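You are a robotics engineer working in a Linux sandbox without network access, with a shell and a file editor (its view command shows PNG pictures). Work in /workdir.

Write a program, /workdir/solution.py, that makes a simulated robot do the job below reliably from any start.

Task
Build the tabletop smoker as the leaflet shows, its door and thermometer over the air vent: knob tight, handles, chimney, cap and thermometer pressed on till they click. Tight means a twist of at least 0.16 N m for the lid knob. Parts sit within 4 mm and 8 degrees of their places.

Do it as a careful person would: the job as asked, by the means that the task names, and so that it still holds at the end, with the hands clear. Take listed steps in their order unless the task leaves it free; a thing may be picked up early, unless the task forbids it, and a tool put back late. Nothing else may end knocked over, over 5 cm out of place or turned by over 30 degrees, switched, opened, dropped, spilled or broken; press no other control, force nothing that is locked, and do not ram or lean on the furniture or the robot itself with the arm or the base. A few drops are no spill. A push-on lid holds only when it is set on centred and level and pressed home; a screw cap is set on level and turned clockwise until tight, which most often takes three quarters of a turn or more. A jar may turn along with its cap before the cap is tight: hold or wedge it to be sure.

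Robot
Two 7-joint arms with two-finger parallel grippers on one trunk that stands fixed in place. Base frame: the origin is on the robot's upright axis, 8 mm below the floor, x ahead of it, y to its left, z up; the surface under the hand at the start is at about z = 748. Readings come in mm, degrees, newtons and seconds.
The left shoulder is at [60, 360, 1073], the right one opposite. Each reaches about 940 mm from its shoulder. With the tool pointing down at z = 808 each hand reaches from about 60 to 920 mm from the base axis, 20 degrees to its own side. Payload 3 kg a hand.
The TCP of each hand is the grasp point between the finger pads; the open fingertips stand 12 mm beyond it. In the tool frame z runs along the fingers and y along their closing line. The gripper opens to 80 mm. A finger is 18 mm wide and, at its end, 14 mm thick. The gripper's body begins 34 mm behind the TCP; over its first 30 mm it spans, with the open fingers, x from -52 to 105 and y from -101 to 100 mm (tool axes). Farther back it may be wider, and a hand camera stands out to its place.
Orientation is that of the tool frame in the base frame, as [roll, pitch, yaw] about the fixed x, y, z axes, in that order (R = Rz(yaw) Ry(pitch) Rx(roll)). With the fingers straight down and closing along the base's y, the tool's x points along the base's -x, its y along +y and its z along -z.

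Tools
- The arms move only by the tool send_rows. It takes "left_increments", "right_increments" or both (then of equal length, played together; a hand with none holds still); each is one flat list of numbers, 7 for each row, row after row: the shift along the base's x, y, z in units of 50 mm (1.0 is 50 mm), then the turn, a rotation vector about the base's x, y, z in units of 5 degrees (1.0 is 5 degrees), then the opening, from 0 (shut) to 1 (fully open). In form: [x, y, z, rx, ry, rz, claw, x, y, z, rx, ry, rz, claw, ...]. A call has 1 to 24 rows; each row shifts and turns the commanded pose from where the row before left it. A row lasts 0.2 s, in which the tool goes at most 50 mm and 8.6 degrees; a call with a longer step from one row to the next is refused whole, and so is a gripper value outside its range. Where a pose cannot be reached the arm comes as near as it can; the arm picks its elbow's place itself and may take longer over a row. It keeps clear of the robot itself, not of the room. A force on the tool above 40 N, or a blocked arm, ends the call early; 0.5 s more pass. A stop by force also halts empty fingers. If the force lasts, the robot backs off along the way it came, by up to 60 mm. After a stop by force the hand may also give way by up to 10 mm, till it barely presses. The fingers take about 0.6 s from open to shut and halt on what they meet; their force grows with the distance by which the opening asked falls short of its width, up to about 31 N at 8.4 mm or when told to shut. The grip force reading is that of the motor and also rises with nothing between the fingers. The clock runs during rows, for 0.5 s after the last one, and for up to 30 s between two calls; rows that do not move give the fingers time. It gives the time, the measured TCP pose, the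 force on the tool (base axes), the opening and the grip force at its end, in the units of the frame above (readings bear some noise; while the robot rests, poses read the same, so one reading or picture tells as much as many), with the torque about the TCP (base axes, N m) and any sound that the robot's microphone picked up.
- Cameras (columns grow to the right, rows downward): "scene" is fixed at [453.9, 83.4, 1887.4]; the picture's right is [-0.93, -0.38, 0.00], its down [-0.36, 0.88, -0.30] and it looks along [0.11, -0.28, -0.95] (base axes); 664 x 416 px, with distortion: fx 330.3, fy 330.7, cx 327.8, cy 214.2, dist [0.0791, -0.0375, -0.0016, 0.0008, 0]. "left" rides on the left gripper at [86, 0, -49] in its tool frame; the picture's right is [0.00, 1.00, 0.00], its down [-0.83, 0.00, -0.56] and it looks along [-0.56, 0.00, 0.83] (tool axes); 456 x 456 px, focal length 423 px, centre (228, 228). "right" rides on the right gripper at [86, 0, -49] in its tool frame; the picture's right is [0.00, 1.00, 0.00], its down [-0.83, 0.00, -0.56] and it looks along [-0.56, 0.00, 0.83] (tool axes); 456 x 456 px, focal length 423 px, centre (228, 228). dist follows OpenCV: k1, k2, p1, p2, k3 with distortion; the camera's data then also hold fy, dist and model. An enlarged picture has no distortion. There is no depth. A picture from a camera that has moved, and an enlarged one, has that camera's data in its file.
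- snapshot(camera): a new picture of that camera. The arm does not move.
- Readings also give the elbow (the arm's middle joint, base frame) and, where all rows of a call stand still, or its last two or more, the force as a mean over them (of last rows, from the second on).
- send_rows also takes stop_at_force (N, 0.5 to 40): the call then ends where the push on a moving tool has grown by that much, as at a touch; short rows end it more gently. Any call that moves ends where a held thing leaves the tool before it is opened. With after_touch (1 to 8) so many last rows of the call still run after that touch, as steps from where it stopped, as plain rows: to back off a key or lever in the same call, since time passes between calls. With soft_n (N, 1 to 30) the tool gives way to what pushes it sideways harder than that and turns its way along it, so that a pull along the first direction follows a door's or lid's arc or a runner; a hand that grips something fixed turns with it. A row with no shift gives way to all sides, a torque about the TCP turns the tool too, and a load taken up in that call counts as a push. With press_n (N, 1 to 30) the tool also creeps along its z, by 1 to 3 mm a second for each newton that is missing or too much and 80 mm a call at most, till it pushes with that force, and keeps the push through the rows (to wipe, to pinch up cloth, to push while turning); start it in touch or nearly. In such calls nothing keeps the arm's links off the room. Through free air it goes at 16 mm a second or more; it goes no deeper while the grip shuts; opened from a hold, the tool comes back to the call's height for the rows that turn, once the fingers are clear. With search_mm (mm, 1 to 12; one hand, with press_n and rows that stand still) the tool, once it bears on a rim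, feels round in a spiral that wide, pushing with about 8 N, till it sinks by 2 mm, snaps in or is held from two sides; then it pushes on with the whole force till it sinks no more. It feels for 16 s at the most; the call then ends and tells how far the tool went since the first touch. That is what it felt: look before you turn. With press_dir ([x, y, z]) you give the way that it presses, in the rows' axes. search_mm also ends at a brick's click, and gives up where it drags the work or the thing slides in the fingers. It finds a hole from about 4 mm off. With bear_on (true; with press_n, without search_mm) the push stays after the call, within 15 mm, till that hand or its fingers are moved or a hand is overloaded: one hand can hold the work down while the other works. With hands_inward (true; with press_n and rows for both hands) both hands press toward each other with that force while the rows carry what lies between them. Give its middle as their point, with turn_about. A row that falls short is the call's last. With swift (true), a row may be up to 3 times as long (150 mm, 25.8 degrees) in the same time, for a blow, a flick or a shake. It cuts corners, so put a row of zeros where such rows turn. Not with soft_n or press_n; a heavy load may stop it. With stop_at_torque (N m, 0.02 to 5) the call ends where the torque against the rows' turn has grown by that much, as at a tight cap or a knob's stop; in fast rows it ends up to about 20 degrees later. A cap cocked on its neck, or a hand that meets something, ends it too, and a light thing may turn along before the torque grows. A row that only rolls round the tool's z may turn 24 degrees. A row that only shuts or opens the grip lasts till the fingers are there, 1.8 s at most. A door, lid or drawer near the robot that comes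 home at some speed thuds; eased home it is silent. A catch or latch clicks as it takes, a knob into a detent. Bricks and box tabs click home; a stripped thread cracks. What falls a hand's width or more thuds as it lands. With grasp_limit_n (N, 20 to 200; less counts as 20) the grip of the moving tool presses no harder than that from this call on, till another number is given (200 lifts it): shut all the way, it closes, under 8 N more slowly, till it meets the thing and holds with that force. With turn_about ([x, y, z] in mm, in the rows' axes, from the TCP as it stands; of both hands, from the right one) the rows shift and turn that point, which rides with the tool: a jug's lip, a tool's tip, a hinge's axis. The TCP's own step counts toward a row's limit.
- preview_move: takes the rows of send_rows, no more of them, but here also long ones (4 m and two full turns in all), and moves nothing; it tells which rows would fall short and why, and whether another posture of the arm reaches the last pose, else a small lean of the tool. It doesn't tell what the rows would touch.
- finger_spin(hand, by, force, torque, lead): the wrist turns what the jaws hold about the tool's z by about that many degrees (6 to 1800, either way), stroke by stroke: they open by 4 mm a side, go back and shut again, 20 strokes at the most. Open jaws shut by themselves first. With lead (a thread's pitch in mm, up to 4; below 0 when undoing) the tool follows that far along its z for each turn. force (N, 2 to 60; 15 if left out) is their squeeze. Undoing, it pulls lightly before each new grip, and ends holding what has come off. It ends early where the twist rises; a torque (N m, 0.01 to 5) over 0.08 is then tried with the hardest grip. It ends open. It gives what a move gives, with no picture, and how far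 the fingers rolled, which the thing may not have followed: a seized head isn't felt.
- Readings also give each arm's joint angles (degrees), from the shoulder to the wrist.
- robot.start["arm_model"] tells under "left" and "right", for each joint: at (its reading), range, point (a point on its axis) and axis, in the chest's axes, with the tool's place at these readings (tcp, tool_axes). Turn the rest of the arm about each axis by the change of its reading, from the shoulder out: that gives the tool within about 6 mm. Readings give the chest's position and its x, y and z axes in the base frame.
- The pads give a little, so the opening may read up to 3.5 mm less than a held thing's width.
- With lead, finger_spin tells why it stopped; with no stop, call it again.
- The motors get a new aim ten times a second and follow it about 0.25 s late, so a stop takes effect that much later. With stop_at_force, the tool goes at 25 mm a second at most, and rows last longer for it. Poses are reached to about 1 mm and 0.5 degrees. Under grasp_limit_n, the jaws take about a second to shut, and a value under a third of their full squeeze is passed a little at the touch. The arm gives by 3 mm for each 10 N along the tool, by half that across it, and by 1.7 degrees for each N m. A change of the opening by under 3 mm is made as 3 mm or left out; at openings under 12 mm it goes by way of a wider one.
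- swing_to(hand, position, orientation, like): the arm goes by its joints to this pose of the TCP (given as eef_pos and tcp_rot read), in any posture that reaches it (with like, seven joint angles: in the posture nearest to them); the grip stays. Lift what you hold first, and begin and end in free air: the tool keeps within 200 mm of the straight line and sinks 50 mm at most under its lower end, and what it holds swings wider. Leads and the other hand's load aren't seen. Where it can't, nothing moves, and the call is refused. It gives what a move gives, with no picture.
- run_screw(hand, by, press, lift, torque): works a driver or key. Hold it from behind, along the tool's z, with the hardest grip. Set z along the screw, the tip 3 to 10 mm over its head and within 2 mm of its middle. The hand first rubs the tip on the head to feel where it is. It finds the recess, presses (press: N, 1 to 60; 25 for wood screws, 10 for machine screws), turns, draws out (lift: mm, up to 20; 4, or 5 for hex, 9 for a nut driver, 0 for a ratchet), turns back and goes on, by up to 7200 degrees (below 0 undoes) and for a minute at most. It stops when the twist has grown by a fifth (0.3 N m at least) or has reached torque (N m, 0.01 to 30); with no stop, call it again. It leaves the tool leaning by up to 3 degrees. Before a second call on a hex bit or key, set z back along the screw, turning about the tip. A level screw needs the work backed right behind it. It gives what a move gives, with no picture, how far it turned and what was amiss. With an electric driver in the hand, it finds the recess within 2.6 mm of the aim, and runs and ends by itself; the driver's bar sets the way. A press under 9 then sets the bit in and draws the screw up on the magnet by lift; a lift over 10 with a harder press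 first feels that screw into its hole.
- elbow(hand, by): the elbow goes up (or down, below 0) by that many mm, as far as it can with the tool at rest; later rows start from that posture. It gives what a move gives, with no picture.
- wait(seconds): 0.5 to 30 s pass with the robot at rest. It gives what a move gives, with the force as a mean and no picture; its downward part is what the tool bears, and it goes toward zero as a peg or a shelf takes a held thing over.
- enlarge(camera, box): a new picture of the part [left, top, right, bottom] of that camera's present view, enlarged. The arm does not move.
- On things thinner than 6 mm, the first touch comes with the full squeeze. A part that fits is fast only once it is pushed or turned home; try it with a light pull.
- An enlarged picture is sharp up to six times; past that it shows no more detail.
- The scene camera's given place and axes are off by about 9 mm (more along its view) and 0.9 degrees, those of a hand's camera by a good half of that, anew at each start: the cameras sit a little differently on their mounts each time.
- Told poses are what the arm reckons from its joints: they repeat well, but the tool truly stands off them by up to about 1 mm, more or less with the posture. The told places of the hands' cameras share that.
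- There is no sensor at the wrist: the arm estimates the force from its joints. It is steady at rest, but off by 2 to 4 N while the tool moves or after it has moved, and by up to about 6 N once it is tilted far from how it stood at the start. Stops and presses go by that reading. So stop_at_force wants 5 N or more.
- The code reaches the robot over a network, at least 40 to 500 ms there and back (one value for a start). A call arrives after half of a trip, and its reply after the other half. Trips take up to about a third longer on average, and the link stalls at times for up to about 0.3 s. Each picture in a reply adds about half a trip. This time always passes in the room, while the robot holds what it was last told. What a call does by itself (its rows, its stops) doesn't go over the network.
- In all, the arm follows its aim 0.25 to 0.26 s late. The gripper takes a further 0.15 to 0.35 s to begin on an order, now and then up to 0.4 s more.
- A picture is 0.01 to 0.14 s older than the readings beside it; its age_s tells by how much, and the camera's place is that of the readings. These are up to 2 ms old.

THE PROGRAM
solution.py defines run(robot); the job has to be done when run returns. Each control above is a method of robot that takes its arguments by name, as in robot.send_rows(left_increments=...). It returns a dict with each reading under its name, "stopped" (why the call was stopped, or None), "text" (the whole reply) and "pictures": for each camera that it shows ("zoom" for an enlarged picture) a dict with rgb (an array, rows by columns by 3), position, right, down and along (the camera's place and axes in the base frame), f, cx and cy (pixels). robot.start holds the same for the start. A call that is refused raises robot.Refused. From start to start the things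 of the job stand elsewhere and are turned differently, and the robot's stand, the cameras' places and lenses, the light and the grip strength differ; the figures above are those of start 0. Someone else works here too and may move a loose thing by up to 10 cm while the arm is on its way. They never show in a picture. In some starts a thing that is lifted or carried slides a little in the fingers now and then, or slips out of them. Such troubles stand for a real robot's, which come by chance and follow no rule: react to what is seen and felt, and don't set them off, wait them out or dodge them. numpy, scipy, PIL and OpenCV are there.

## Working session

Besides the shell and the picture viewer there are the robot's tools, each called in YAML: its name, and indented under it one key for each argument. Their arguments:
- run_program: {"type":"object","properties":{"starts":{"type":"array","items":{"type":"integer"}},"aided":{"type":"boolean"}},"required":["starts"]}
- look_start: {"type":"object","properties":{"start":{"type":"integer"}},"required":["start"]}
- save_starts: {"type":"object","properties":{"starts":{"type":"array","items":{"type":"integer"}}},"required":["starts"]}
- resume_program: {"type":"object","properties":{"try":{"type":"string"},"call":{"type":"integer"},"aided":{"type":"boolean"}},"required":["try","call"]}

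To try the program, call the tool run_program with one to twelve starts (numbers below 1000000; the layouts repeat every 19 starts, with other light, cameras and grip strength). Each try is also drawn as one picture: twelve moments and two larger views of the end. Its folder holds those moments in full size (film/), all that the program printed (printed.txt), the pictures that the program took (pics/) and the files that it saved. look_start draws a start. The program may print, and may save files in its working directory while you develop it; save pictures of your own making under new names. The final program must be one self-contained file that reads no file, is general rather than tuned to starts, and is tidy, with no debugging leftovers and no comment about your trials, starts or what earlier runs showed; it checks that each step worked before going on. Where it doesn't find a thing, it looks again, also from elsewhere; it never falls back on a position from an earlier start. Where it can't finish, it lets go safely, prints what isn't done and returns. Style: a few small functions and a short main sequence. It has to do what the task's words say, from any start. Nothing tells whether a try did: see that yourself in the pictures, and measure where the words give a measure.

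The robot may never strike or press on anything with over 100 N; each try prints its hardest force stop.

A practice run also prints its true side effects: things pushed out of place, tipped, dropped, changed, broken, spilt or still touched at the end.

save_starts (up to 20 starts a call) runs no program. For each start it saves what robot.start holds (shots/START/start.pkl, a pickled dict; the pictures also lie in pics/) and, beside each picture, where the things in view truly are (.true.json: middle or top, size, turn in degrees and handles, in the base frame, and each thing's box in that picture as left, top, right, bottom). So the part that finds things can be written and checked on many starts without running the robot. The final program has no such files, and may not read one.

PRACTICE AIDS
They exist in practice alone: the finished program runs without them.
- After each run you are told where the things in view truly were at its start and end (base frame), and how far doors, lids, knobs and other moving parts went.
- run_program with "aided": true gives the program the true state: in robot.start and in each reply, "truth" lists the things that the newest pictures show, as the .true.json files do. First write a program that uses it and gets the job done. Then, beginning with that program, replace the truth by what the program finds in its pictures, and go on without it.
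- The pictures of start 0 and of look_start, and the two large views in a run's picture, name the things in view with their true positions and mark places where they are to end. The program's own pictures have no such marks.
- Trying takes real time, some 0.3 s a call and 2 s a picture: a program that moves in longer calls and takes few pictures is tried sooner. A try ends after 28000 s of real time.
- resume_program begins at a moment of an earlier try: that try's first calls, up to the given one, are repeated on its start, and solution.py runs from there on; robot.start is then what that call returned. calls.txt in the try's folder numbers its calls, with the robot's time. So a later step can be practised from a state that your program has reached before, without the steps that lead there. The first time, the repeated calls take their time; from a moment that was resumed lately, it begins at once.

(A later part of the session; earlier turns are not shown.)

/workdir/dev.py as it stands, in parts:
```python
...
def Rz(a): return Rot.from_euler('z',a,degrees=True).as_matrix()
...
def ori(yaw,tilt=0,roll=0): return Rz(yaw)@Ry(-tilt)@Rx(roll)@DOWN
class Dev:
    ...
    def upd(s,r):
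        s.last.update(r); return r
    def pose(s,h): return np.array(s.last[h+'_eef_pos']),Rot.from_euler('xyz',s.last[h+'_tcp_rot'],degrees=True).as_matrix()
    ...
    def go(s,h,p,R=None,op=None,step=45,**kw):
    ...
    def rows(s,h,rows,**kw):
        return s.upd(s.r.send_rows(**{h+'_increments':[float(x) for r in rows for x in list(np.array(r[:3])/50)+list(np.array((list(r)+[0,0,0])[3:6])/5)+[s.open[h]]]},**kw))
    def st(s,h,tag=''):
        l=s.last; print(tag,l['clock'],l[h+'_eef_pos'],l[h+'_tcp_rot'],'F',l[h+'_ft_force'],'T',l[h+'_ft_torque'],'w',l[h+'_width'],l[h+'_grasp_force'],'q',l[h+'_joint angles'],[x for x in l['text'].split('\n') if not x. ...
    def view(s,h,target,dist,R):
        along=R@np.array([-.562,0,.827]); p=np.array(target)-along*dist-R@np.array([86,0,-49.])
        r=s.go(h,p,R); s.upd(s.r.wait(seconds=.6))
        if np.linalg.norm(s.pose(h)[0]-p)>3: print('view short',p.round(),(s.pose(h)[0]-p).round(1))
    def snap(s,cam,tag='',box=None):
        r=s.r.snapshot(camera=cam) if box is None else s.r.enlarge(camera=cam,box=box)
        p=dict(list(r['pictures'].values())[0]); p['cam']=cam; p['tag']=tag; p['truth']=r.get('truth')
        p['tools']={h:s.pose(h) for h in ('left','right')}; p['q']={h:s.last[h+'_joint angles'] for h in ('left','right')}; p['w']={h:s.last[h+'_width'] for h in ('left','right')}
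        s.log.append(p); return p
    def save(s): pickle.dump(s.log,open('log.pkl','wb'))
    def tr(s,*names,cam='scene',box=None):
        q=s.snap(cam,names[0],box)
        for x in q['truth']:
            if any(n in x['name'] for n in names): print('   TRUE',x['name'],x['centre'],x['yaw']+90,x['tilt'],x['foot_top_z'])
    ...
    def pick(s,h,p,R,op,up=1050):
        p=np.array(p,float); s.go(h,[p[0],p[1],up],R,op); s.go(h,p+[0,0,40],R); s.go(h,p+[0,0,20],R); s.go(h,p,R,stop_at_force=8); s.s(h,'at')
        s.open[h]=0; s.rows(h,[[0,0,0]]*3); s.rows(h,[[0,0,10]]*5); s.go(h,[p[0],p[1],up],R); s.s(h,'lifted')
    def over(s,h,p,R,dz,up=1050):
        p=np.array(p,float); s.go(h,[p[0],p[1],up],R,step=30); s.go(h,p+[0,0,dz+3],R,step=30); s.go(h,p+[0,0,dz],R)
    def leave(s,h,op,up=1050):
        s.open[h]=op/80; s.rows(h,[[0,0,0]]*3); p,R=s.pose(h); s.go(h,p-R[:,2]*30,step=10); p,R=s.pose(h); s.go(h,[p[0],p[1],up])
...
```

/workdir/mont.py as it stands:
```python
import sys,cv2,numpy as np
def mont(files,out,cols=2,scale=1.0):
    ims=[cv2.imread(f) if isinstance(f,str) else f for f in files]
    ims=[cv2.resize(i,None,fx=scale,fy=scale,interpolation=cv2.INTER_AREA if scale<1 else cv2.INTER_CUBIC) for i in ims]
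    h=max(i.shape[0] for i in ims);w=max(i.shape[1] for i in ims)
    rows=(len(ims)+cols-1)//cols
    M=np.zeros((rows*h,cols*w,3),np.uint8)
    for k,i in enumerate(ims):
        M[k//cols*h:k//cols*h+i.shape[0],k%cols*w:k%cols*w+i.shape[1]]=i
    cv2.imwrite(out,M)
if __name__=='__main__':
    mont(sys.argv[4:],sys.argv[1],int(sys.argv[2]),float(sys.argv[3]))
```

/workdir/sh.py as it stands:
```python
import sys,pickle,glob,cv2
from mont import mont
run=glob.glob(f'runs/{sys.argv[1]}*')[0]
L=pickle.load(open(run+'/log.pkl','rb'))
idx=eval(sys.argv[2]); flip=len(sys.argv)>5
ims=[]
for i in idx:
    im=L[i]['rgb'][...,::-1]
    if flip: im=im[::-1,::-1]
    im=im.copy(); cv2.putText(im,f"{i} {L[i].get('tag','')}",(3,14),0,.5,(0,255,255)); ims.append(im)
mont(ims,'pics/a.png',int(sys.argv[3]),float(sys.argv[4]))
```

View /workdir/pics/a.png

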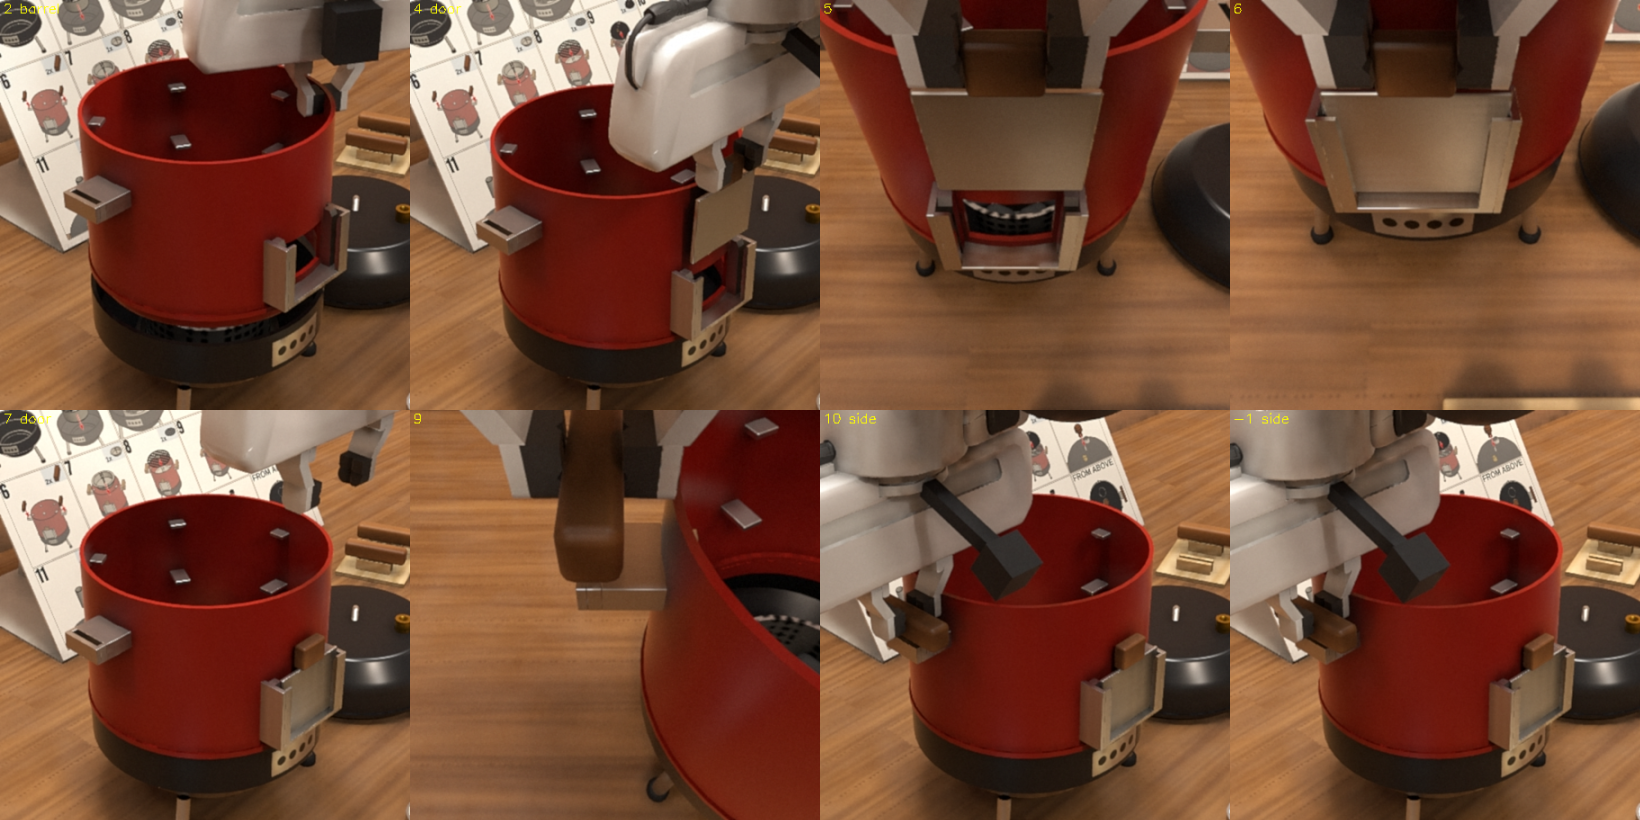

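```bash
cd /workdir
cat dev.py > solution.py; cat >> solution.py <<'E'
def run(robot):
    d=Dev(robot); t=time.time(); h='right'; Z=748.4; Y=-29; d.open[h]=0
    B=lambda x,y,z: np.array([647,-296.7,Z])+Rz(Y)@[x,y,z]
    bx=[128,148,328,348]
    def press(fs=(6,8,10,12,14,17,20,25)):
        for f in fs:
            if 'click' in d.last['text']: break
            d.rows(h,[[0,0,0]]*6,press_n=f); d.s(h,f)
    d.rows(h,[[0,0,3]]); d.open[h]=21/80; d.rows(h,[[0,0,0],Rz(Y)@[0,2.3,0],[0,0,0]]); d.s(h,'open'); d.rows(h,[[0,0,10]]*4)
    d.go(h,B(0,113,260),ori(Y+90),0); d.go(h,B(0,113,235)); d.go(h,B(0,113,220),stop_at_force=5); d.s(h,'touch'); press(); d.rows(h,[[0,0,10]]*4);d.tr('side','bowl',cam='left',box=bx)
    d.pick(h,np.array([544,-740.5,Z+34])+Rz(-9)@[-33,0,0],ori(-9,10),36,1020)
    p=B(-33,-113,88+105.5+14); d.over(h,p,ori(Y,10),22,1020); d.snap(h)
    d.go(h,p-[0,0,3],ori(Y,10),stop_at_force=5); d.s(h,'handle'); d.leave(h,21,1000); d.tr('side',cam=h)
    d.go(h,B(0,-113,260),ori(Y+90),0); d.go(h,B(0,-113,235)); d.go(h,B(0,-113,220),stop_at_force=5); d.s(h,'touch'); press(); d.rows(h,[[0,0,10]]*4);d.tr('side','bowl',cam=h)
    d.go(h,[450,-500,1080],ori(0))
    d.pick(h,[337,-559,807],ori(0),40,1080); p=B(0,0,88+110); d.over(h,p,ori(0),95,1080); d.go(h,p-[0,0,15],ori(0),stop_at_force=6); d.s(h,'pan'); d.leave(h,30); d.tr('pan',cam='left',box=bx)
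    d.go(h,[400,-550,1100],ori(0)); h='left'
    d.pick(h,[704.8,110.6,Z+22],ori(-109),24,1030); d.view('right',B(0,0,230),520,ori(60,25)); p=B(0,0,88+118+22); d.over(h,p+[0,0,0],ori(-119),30,1030); d.st(h)
    d.save(); print(time.time()-t)
E
python3 - <<'E'
s=open('/workdir/solution.py').read()
a=s.index("    d.go(h,[400,-550,1100],ori(0)); h='left'")
s=s[:a]+'''    d.go('left',[300,500,1150],ori(0)); d.go(h,[600,100,1050]); d.go(h,[690,100,850],ori(71))
    d.pick(h,[704.8,110.6,Z+22],ori(71),24,830); d.go(h,[600,50,1030]); p=B(0,0,88+118+22); d.over(h,p,ori(61),30,1030)
    d.view('left',B(0,0,230),720,ori(-75,25))
    d.go(h,p-[0,0,8],ori(61),stop_at_force=6); d.s(h,'grate'); d.leave(h,24); d.tr('grate',cam='left',box=bx)
    d.pick(h,[553.2,-492.6,Z+70],ori(80),24,1080); p=B(0,0,220-8+70); d.over(h,p,ori(61),20,1080); d.go(h,p-[0,0,8],ori(61),stop_at_force=9); d.s(h,'lid'); d.leave(h,24,1100); d.tr('smoker lid',cam='left',box=bx)
    d.pick(h,[401.6,-750.3,777],ori(0),50,1100); p=B(0,0,212+56+29); d.over(h,p,ori(61),22,1100); d.go(h,p,ori(61),stop_at_force=5); d.s(h,'knob'); d.tr('knob',cam='left',box=bx)
    for k in range(3):
        d.upd(robot.finger_spin(hand=h,by=720,torque=.22,lead=1.0)); d.st(h,'spin'); d.tr('knob','smoker lid',cam='left',box=bx)
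    d.save(); print(time.time()-t)
'''
open('/workdir/solution.py','w').write(s)
E
```

```text
(no output)
```

resume_program:
  try: "010_start0"
  call: 88
  aided: true

```text
start 0: the program ran to its end; ended at 488 s after 115 calls; force stops 0; side effects: none; picture: runs/011_start0/film.png
truly, at the start (base frame, mm): fire bowl middle [650.0, -298.0, 798.0], turned -119.0 degrees; charcoal basket middle [643.0, -78.0, 769.0], turned -129.0 degrees; hickory chunk middle [516.0, -114.0, 766.0], turned -111.0 degrees; smoker barrel middle [901.0, -166.0, 814.0], turned -144.0 degrees; fire door middle [372.0, -399.0, 792.0], turned -119.0 degrees; water pan middle [337.0, -559.0, 780.0], turned -125.0 degrees; cooking grate middle [705.0, 111.0, 761.0], turned -109.0 degrees; smoker lid middle [553.0, -492.0, 783.0], turned -100.0 degrees; side handle middle [552.0, -691.0, 771.0], turned -99.0 degrees; side handle middle [544.0, -741.0, 771.0], turned -99.0 degrees; chimney middle [437.0, -284.0, 788.0], turned -119.0 degrees; chimney cap middle [410.0, -334.0, 772.0], turned -119.0 degrees; lid thermometer middle [467.0, -231.0, 784.0], turned -119.0 degrees; parts stand middle [415.0, -323.0, 771.0], turned -119.0 degrees
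truly, at the end (base frame, mm): fire bowl middle [650.0, -298.0, 798.0], turned -119.0 degrees; charcoal basket middle [646.0, -296.0, 809.0], turned -130.0 degrees; hickory chunk middle [648.0, -297.0, 809.0], turned -140.0 degrees; smoker barrel middle [642.0, -294.0, 902.0], turned -120.0 degrees; fire door middle [563.0, -249.0, 894.0], turned -121.0 degrees; cooking grate middle [646.0, -297.0, 961.0], turned -120.0 degrees; smoker lid middle [647.0, -295.0, 995.0], turned 96.0 degrees; side handle middle [704.0, -199.0, 945.0], turned -120.0 degrees; side handle middle [590.0, -394.0, 945.0], turned -118.0 degrees; lid knob middle [647.0, -295.0, 1034.0], turned 55.0 degrees; chimney middle [437.0, -284.0, 788.0], turned -119.0 degrees; chimney cap middle [410.0, -334.0, 772.0], turned -119.0 degrees; lid thermometer middle [467.0, -231.0, 784.0], turned -119.0 degrees; parts stand middle [415.0, -323.0, 771.0], turned -119.0 degrees; leaflet middle [811.0, -660.0, 881.0], turned -119.0 degrees
-0.08, -0.11, 0.19] w 40.0 []
lifted [337.1, -559.0, 1079.7] F [0.2, -0.4, -3.1] T [-0.07, -0.05, 0.08] w 17.4 []
STOP stopped in row 3 (right hand): the force on the tool changed by as much as 
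pan [647.3, -296.4, 933.9] F [0.0, -0.5, -0.4] T [-0.02, -0.13, 0.14] w 17.4 []
   TRUE water pan [647.0, -297.0, 907.0] -35.0 0 [875.0, 939.0]
at [704.6, 110.7, 770.6] F [0.3, -0.3, 1.3] T [-0.05, -0.04, 0.05] w 24.5 []
lifted [705.5, 110.5, 830.4] F [1.4, -0.1, -2.5] T [0.09, 0.05, 0.14] w 3.7 []
STOP stopped in row 1 (right hand): the force on the tool changed by as much as 
grate [647.1, -297.1, 970.2] F [0.1, -1.2, 2.6] T [0.13, -0.03, 0.05] w 3.7 []
   TRUE cooking grate [647.0, -297.0, 961.0] -29.0 0 [948.0, 974.0]
at [554.0, -492.9, 818.3] F [-0.1, 0.2, 1.6] T [-0.07, -0.09, 0.23] w 23.7 []
lifted [553.9, -492.1, 1080.2] F [-0.2, -0.2, -5.5] T [0.12, -0.22, -0.09] w 5.3 []
STOP stopped in row 1 (right hand): the force on the tool changed by as much as 
lid [647.2, -296.7, 1030.3] F [1.0, -0.5, -1.1] T [0.1, -0.2, 0.02] w 5.3 []
   TRUE smoker lid [647.0, -296.0, 995.0] -28.0 0 [960.0, 1030.0]
at [401.0, -750.4, 777.2] F [1.1, -0.7, -0.2] T [0.13, -0.12, 0.07] w 50.2 []
lifted [402.2, -750.4, 1099.5] F [0.7, -0.1, -0.4] T [-0.16, -0.05, -0.11] w 29.0 []
STOP stopped in row 1 (right hand): the force on the tool changed by as much as 
knob [647.1, -296.5, 1049.7] F [0.9, -0.8, 1.3] T [-0.02, -0.12, 0.07] w 29.0 []
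   TRUE lid knob [647.0, -296.0, 1037.0] -74.0 0 [1020.0, 1055.0]
spin 370.9 [646.9, -296.7, 1048.1] [-179.2, -0.8, -119.0] F [0.1, -0.4, 0.2] T [0.01, -0.11, 0.12] w 45.3 0.1 q [-17.6, 9.2, 25.2, 111.4, -5.8, 60.3, -50.8] ['fingers rolled: 720.0', 'strokes: 6']
   TRUE smoker lid [647.0, -297.0, 995.0] -29.0 0 [960.0, 1030.0]
   TRUE lid knob [647.0, -297.0, 1035.0] -75.0 0 [1018.0, 1052.0]
spin 426.2 [646.8, -296.7, 1047.3] [-179.3, -0.8, -119.4] F [-0.1, 0.1, 0.7] T [0.1, -0.2, 0.18] w 45.9 0.0 q [-5.4, 8.6, 12.4, 111.4, -3.4, 60.1, -52.1] ['fingers rolled: 720.0', 'strokes: 6']
   TRUE smoker lid [647.0, -297.0, 995.0] -33.0 0 [960.0, 1030.0]
   TRUE lid knob [647.0, -297.0, 1034.0] -63.0 0 [1017.0, 1051.0]
spin 487.6 [646.7, -297.5, 1047.3] [-178.8, -0.9, -119.1] F [1.1, -0.9, -1.7] T [0.19, 0.09, 0.09] w 45.0 0.1 q [-1.4, 8.2, 8.2, 111.8, -3.0, 59.6, -52.7] ['fingers rolled: 720.0', 'strokes: 6']
   TRUE smoker lid [647.0, -295.0, 995.0] 186.0 0 [960.0, 1030.0]
   TRUE lid knob [647.0, -295.0, 1034.0] 145.0 0 [1017.0, 1051.0]
674.6385204792023
```

```bash
cd /workdir; grep -v '^STOP\|^at \|^lifted' runs/011*/printed.txt | head -24 | cut -c1-200; python3 sh.py 011 "[0,1,3,4,5,6,7,-1]" 4 .8 f; tail -14 runs/011*/calls.txt | tr '\n' ';'
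```

```text
open [703.6, -195.4, 961.4] F [0.4, 0.9, 15.5] T [-0.52, 0.23, -0.07] w 21.3 []
touch [702.1, -197.5, 973.9] F [0.9, -0.8, 1.5] T [0.09, -0.21, 0.12] w 0.0 []
6 [702.3, -197.5, 973.8] F [0.6, -1.0, 5.6] T [0.09, -0.17, 0.11] w 0.0 []
8 [702.5, -197.4, 973.8] F [-1.9, -0.8, 7.7] T [-0.02, -0.29, 0.1] w 0.0 []
10 [702.3, -197.4, 973.7] F [-0.8, -0.6, 9.2] T [0.01, -0.31, 0.06] w 0.0 []
12 [702.3, -197.4, 973.7] F [-0.3, -1.4, 11.7] T [0.08, -0.27, 0.07] w 0.0 []
14 [702.6, -197.2, 973.6] F [-1.5, -1.4, 14.1] T [0.07, -0.27, 0.11] w 0.0 []
17 [702.8, -197.1, 972.7] F [-0.7, -1.5, 16.7] T [0.07, -0.04, 0.07] w 0.0 ['heard: snap']
20 [703.4, -196.7, 972.5] F [-1.1, 0.2, 20.0] T [0.07, -0.01, 0.04] w 0.0 []
25 [703.6, -196.6, 972.5] F [-0.2, 0.4, 25.1] T [0.06, 0.05, 0.04] w 0.0 []
   TRUE fire bowl [650.0, -298.0, 798.0] -29.0 0 [748.0, 848.0]
   TRUE side handle [701.0, -199.0, 945.0] -29.0 0 [929.0, 960.0]
   TRUE side handle [544.0, -740.0, 771.0] -9.0 0 [755.0, 786.0]
handle [563.0, -380.1, 957.4] F [0.9, -0.9, 0.1] T [0.06, -0.03, 0.16] w 15.4 []
   TRUE side handle [702.0, -196.0, 945.0] -28.0 0 [929.0, 960.0]
   TRUE side handle [595.0, -394.0, 946.0] -26.0 0 [931.0, 962.0]
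touch [592.1, -395.8, 973.0] F [0.9, -0.5, 2.0] T [-0.07, 0.08, 0.16] w 0.0 ['heard: snap']
6 [592.3, -395.9, 972.8] F [-0.8, -0.7, 5.8] T [-0.12, -0.04, 0.16] w 0.0 []
8 [592.6, -395.8, 972.8] F [-1.3, -0.4, 7.9] T [-0.14, 0.03, 0.15] w 0.0 []
10 [592.9, -395.8, 972.9] F [-2.5, -0.7, 10.2] T [-0.11, 0.0, 0.14] w 0.0 []
12 [593.1, -395.8, 972.9] F [-3.1, -0.4, 12.4] T [-0.11, 0.03, 0.14] w 0.0 []
14 [593.1, -395.7, 972.8] F [-1.4, 0.3, 14.0] T [-0.09, 0.04, 0.13] w 0.0 []
17 [593.2, -395.6, 972.8] F [-1.0, -1.4, 16.0] T [-0.12, 0.06, 0.16] w 0.0 []
20 [593.4, -395.9, 972.8] F [-3.3, -0.2, 20.3] T [-0.06, 0.1, 0.14] w 0.0 []
190 305.4 s send_rows;191 307.1 s send_rows;192 309.2 s send_rows;193 313.6 s send_rows;194 314.8 s send_rows;195 315.7 s send_rows;196 317.4 s send_rows;197 317.6 s enlarge;198 370.9 s finger_spin;199 371.1 s enlarge;200 426.2 s finger_spin;201 426.4 s enlarge;202 487.6 s finger_spin;203 487.8 s enlarge;
```

View /workdir/pics/a.png

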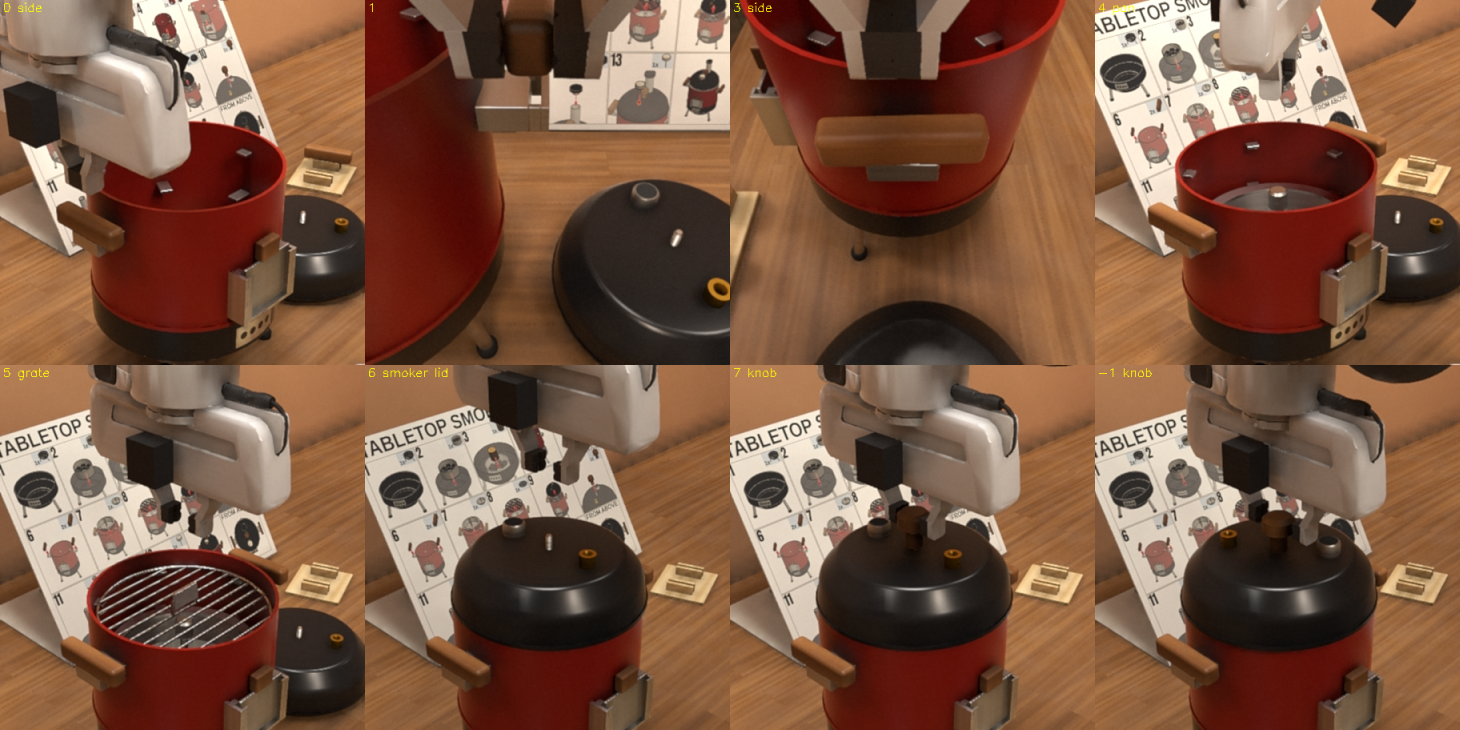

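```bash
cd /workdir
cat dev.py > solution.py; cat >> solution.py <<'E'
def run(robot):
    d=Dev(robot); t=time.time(); h='right'; Z=748.4; Y=-29; d.open[h]=0; d.upd(robot.wait(seconds=.5))
    B=lambda x,y,z: np.array([647,-296.7,Z])+Rz(Y)@[x,y,z]
    bx=[128,148,328,348]
    def press(fs=(6,10,14,17,20,25)):
        for f in fs:
            if 'snap' in d.last['text']: break
            d.rows(h,[[0,0,0]]*6,press_n=f); d.s(h,f)
    for k in range(9):
        p=B(0,0,d.pose(h)[0][2]-Z)
        d.open[h]=40/80; d.rows(h,[[0,0,0]]*2); d.go(h,p,ori(170)); d.open[h]=0; d.rows(h,[[0,0,0]]*2)
        r=d.rows(h,[[0,0,0]]*2+[[0,0,0,0,0,-12]]*20,press_n=10,stop_at_torque=.25); d.st(h,k)
        if r['stopped']: break
    d.tr('knob','smoker lid',cam='left',box=bx); print([x for x in d.log[-1]['truth'] if x['name']=='leaflet'])
    for k in range(5):
        d.rows(h,[[0,0,0,0,0,-1]]*2,press_n=15); d.s(h,d.last[h+'_tcp_rot'][2])
    d.tr('knob','smoker lid',cam='left',box=bx)
    d.leave(h,45,1130)
    for name,p0,op,p,dz in [('chimney',[437.1,-284.2,808],45,B(45,0,268+50),20),('cap',[409.8,-334.3,778],54,B(45,0,328-10.5+20),20),('thermo',[467.3,-232,808],52,B(-46,0,280+10),50)]:
        d.pick(h,p0,ori(-29),op,1130); d.over(h,p,ori(-29),dz,1130); d.go(h,p-[0,0,2],ori(-29),stop_at_force=5,step=2.5); d.s(h,name); press(); d.leave(h,op,1130); d.tr(name,cam='left',box=bx)
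    d.save(); print(time.time()-t)
E
```

```text
(no output)
```

resume_program:
  try: "011_start0"
  call: 197
  aided: true

```text
start 0: the program ran to its end; ended at 444 s after 75 calls; force stops 0; side effects: none; picture: runs/012_start0/film.png
truly, at the start (base frame, mm): fire bowl middle [650.0, -298.0, 798.0], turned -119.0 degrees; charcoal basket middle [643.0, -78.0, 769.0], turned -129.0 degrees; hickory chunk middle [516.0, -114.0, 766.0], turned -111.0 degrees; smoker barrel middle [901.0, -166.0, 814.0], turned -144.0 degrees; fire door middle [372.0, -399.0, 792.0], turned -119.0 degrees; water pan middle [337.0, -559.0, 780.0], turned -125.0 degrees; cooking grate middle [705.0, 111.0, 761.0], turned -109.0 degrees; smoker lid middle [553.0, -492.0, 783.0], turned -100.0 degrees; side handle middle [552.0, -691.0, 771.0], turned -99.0 degrees; side handle middle [544.0, -741.0, 771.0], turned -99.0 degrees; chimney middle [437.0, -284.0, 788.0], turned -119.0 degrees; chimney cap middle [410.0, -334.0, 772.0], turned -119.0 degrees; lid thermometer middle [467.0, -231.0, 784.0], turned -119.0 degrees; parts stand middle [415.0, -323.0, 771.0], turned -119.0 degrees
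truly, at the end (base frame, mm): fire bowl middle [650.0, -297.0, 798.0], turned -119.0 degrees; smoker barrel middle [643.0, -293.0, 902.0], turned -119.0 degrees; fire door middle [563.0, -250.0, 894.0], turned -119.0 degrees; water pan middle [647.0, -297.0, 907.0], turned -125.0 degrees; cooking grate middle [647.0, -297.0, 961.0], turned -119.0 degrees; smoker lid middle [647.0, -296.0, 995.0], turned -119.0 degrees; side handle middle [702.0, -196.0, 945.0], turned -118.0 degrees; side handle middle [594.0, -395.0, 945.0], turned -116.0 degrees; lid knob middle [647.0, -296.0, 1037.0], turned 135.0 degrees; chimney middle [687.0, -318.0, 1046.0], turned -119.0 degrees; chimney cap middle [687.0, -318.0, 1081.0], turned -119.0 degrees; lid thermometer middle [607.0, -274.0, 1023.0], turned -119.0 degrees; parts stand middle [415.0, -323.0, 771.0], turned -119.0 degrees
97.0, 1037.0] 226.0 0 [1020.0, 1054.0]
at [437.4, -283.8, 807.9] F [0.2, -0.9, 3.2] T [0.22, -0.05, 0.08] w 44.8 []
lifted [438.1, -284.4, 1130.4] F [-0.8, -0.1, -0.7] T [-0.08, -0.22, -0.01] w 27.0 []
STOP stopped in row 10 (right hand): the force on the tool changed by as much as
chimney [686.7, -318.3, 1067.2] F [1.9, 0.0, 1.4] T [0.02, -0.04, 0.13] w 27.0 []
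6 [686.9, -318.3, 1067.1] F [1.5, 0.2, 5.3] T [-0.01, -0.03, 0.14] w 27.0 []
10 [687.2, -318.4, 1067.0] F [1.3, -1.0, 8.9] T [-0.04, -0.01, 0.16] w 27.0 []
14 [687.5, -318.4, 1067.0] F [0.2, -1.2, 12.9] T [0.01, 0.0, 0.17] w 27.0 []
17 [687.5, -318.4, 1066.9] F [-0.6, -1.1, 16.9] T [0.02, 0.03, 0.16] w 27.0 []
20 [687.1, -318.6, 1066.2] F [-1.8, -0.3, 19.4] T [-0.03, -0.01, 0.13] w 27.0 ['heard: snap']
   TRUE chimney [687.0, -319.0, 1046.0] -29.0 0 [1016.0, 1076.0]
   TRUE chimney cap [410.0, -334.0, 772.0] -29.0 0 [758.0, 786.0]
at [409.1, -334.5, 778.3] F [-0.1, -0.3, 0.7] T [0.08, -0.19, 0.14] w 54.1 []
lifted [409.3, -334.4, 1130.7] F [0.8, -0.4, 0.0] T [-0.03, 0.03, 0.08] w 36.8 []
STOP stopped in row 9 (right hand): the force on the tool changed by as much as 
cap [686.7, -318.6, 1087.8] F [0.9, -0.4, 2.1] T [0.0, -0.09, 0.07] w 36.8 []
6 [686.9, -318.6, 1087.8] F [0.5, -0.2, 6.0] T [0.0, -0.08, 0.08] w 36.8 []
10 [687.1, -318.8, 1087.7] F [0.3, -0.4, 9.3] T [0.03, -0.07, 0.06] w 36.8 []
14 [687.0, -318.7, 1087.6] F [0.5, -0.2, 15.2] T [0.02, 0.07, 0.1] w 36.8 []
17 [686.8, -318.9, 1086.5] F [1.4, 0.0, 15.9] T [-0.09, -0.04, 0.12] w 36.8 ['heard: snap']
   TRUE chimney cap [687.0, -319.0, 1081.0] -28.0 0 [1067.0, 1095.0]
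at [467.0, -232.1, 808.1] F [0.9, 1.1, 1.2] T [-0.08, 0.08, 0.02] w 53.8 []
lifted [467.6, -233.1, 1129.7] F [1.0, -1.3, 0.5] T [0.18, -0.08, -0.06] w 35.0 []
STOP stopped in row 12 (right hand): the force on the tool changed by as much as
thermo [607.0, -274.4, 1061.9] F [0.4, -1.1, -2.0] T [0.24, -0.11, 0.23] w 35.0 []
6 [607.1, -274.5, 1061.2] F [-1.0, -1.8, 5.7] T [0.32, 0.18, 0.22] w 35.0 []
10 [607.0, -274.8, 1057.8] F [-2.1, -1.3, 7.0] T [0.18, -0.05, 0.08] w 35.0 []
14 [607.0, -274.7, 1054.9] F [-1.8, -1.5, 12.1] T [0.08, 0.09, 0.1] w 35.0 []
17 [607.8, -274.6, 1054.2] F [-0.9, -2.7, 16.3] T [0.05, -0.02, 0.16] w 34.9 []
20 [607.7, -274.6, 1053.3] F [-2.1, -2.3, 18.3] T [0.04, -0.07, 0.11] w 34.9 []
25 [607.7, -274.7, 1046.8] F [-1.8, -3.0, 17.5] T [0.09, -0.06, 0.1] w 34.9 []
   TRUE lid thermometer [607.0, -274.0, 1023.0] -29.0 1 [997.0, 1049.0]
243.38375306129456
```

```bash
cd /workdir; sed 's/ q \[[^]]*\]//' runs/012*/printed.txt | head -16 | cut -c1-300; python3 sh.py 012 "[0,2,3,4]" 4 .8 f
```

```text
0 327.5 [647.1, -296.8, 1049.8] [-180.0, -0.1, -61.7] F [-0.2, -1.1, 2.2] T [0.08, -0.14, 0.12] w 28.8 30.6 ['stopped in row 7 (right hand): the torque grew by the amount asked; the commanded pose is now the measured one']
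   TRUE smoker lid [647.0, -297.0, 995.0] -28.0 0 [960.0, 1030.0]
   TRUE lid knob [647.0, -297.0, 1037.0] 235.0 0 [1020.0, 1054.0]
[{'name': 'leaflet', 'centre': [811.0, -660.0, 881.0], 'size': [420.0, 193.0, 265.0], 'yaw': -119.0, 'tilt': 0, 'foot_top_z': [748.0, 1014.0]}]
-63.6 [647.1, -296.8, 1049.7] F [-3.4, -2.4, 13.6] T [0.09, -0.05, 0.07] w 28.8 []
-65.6 [647.1, -296.7, 1049.7] F [-3.7, -2.9, 17.8] T [0.04, -0.02, 0.06] w 28.8 []
-67.6 [647.1, -296.7, 1049.6] F [-3.2, -2.2, 13.6] T [-0.03, 0.08, 0.09] w 28.8 []
-69.6 [647.2, -296.7, 1049.6] F [-2.9, -1.8, 16.6] T [-0.11, 0.18, 0.1] w 28.8 []
-71.5 [647.2, -296.7, 1049.6] F [-3.8, -1.7, 14.1] T [-0.06, 0.05, 0.04] w 28.8 []
   TRUE smoker lid [647.0, -297.0, 995.0] -28.0 0 [960.0, 1030.0]
   TRUE lid knob [647.0, -297.0, 1037.0] 226.0 0 [1020.0, 1054.0]
at [437.4, -283.8, 807.9] F [0.2, -0.9, 3.2] T [0.22, -0.05, 0.08] w 44.8 []
lifted [438.1, -284.4, 1130.4] F [-0.8, -0.1, -0.7] T [-0.08, -0.22, -0.01] w 27.0 []
STOP stopped in row 10 (right hand): the force on the tool changed by as much as
chimney [686.7, -318.3, 1067.2] F [1.9, 0.0, 1.4] T [0.02, -0.04, 0.13] w 27.0 []
6 [686.9, -318.3, 1067.1] F [1.5, 0.2, 5.3] T [-0.01, -0.03, 0.14] w 27.0 []
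```

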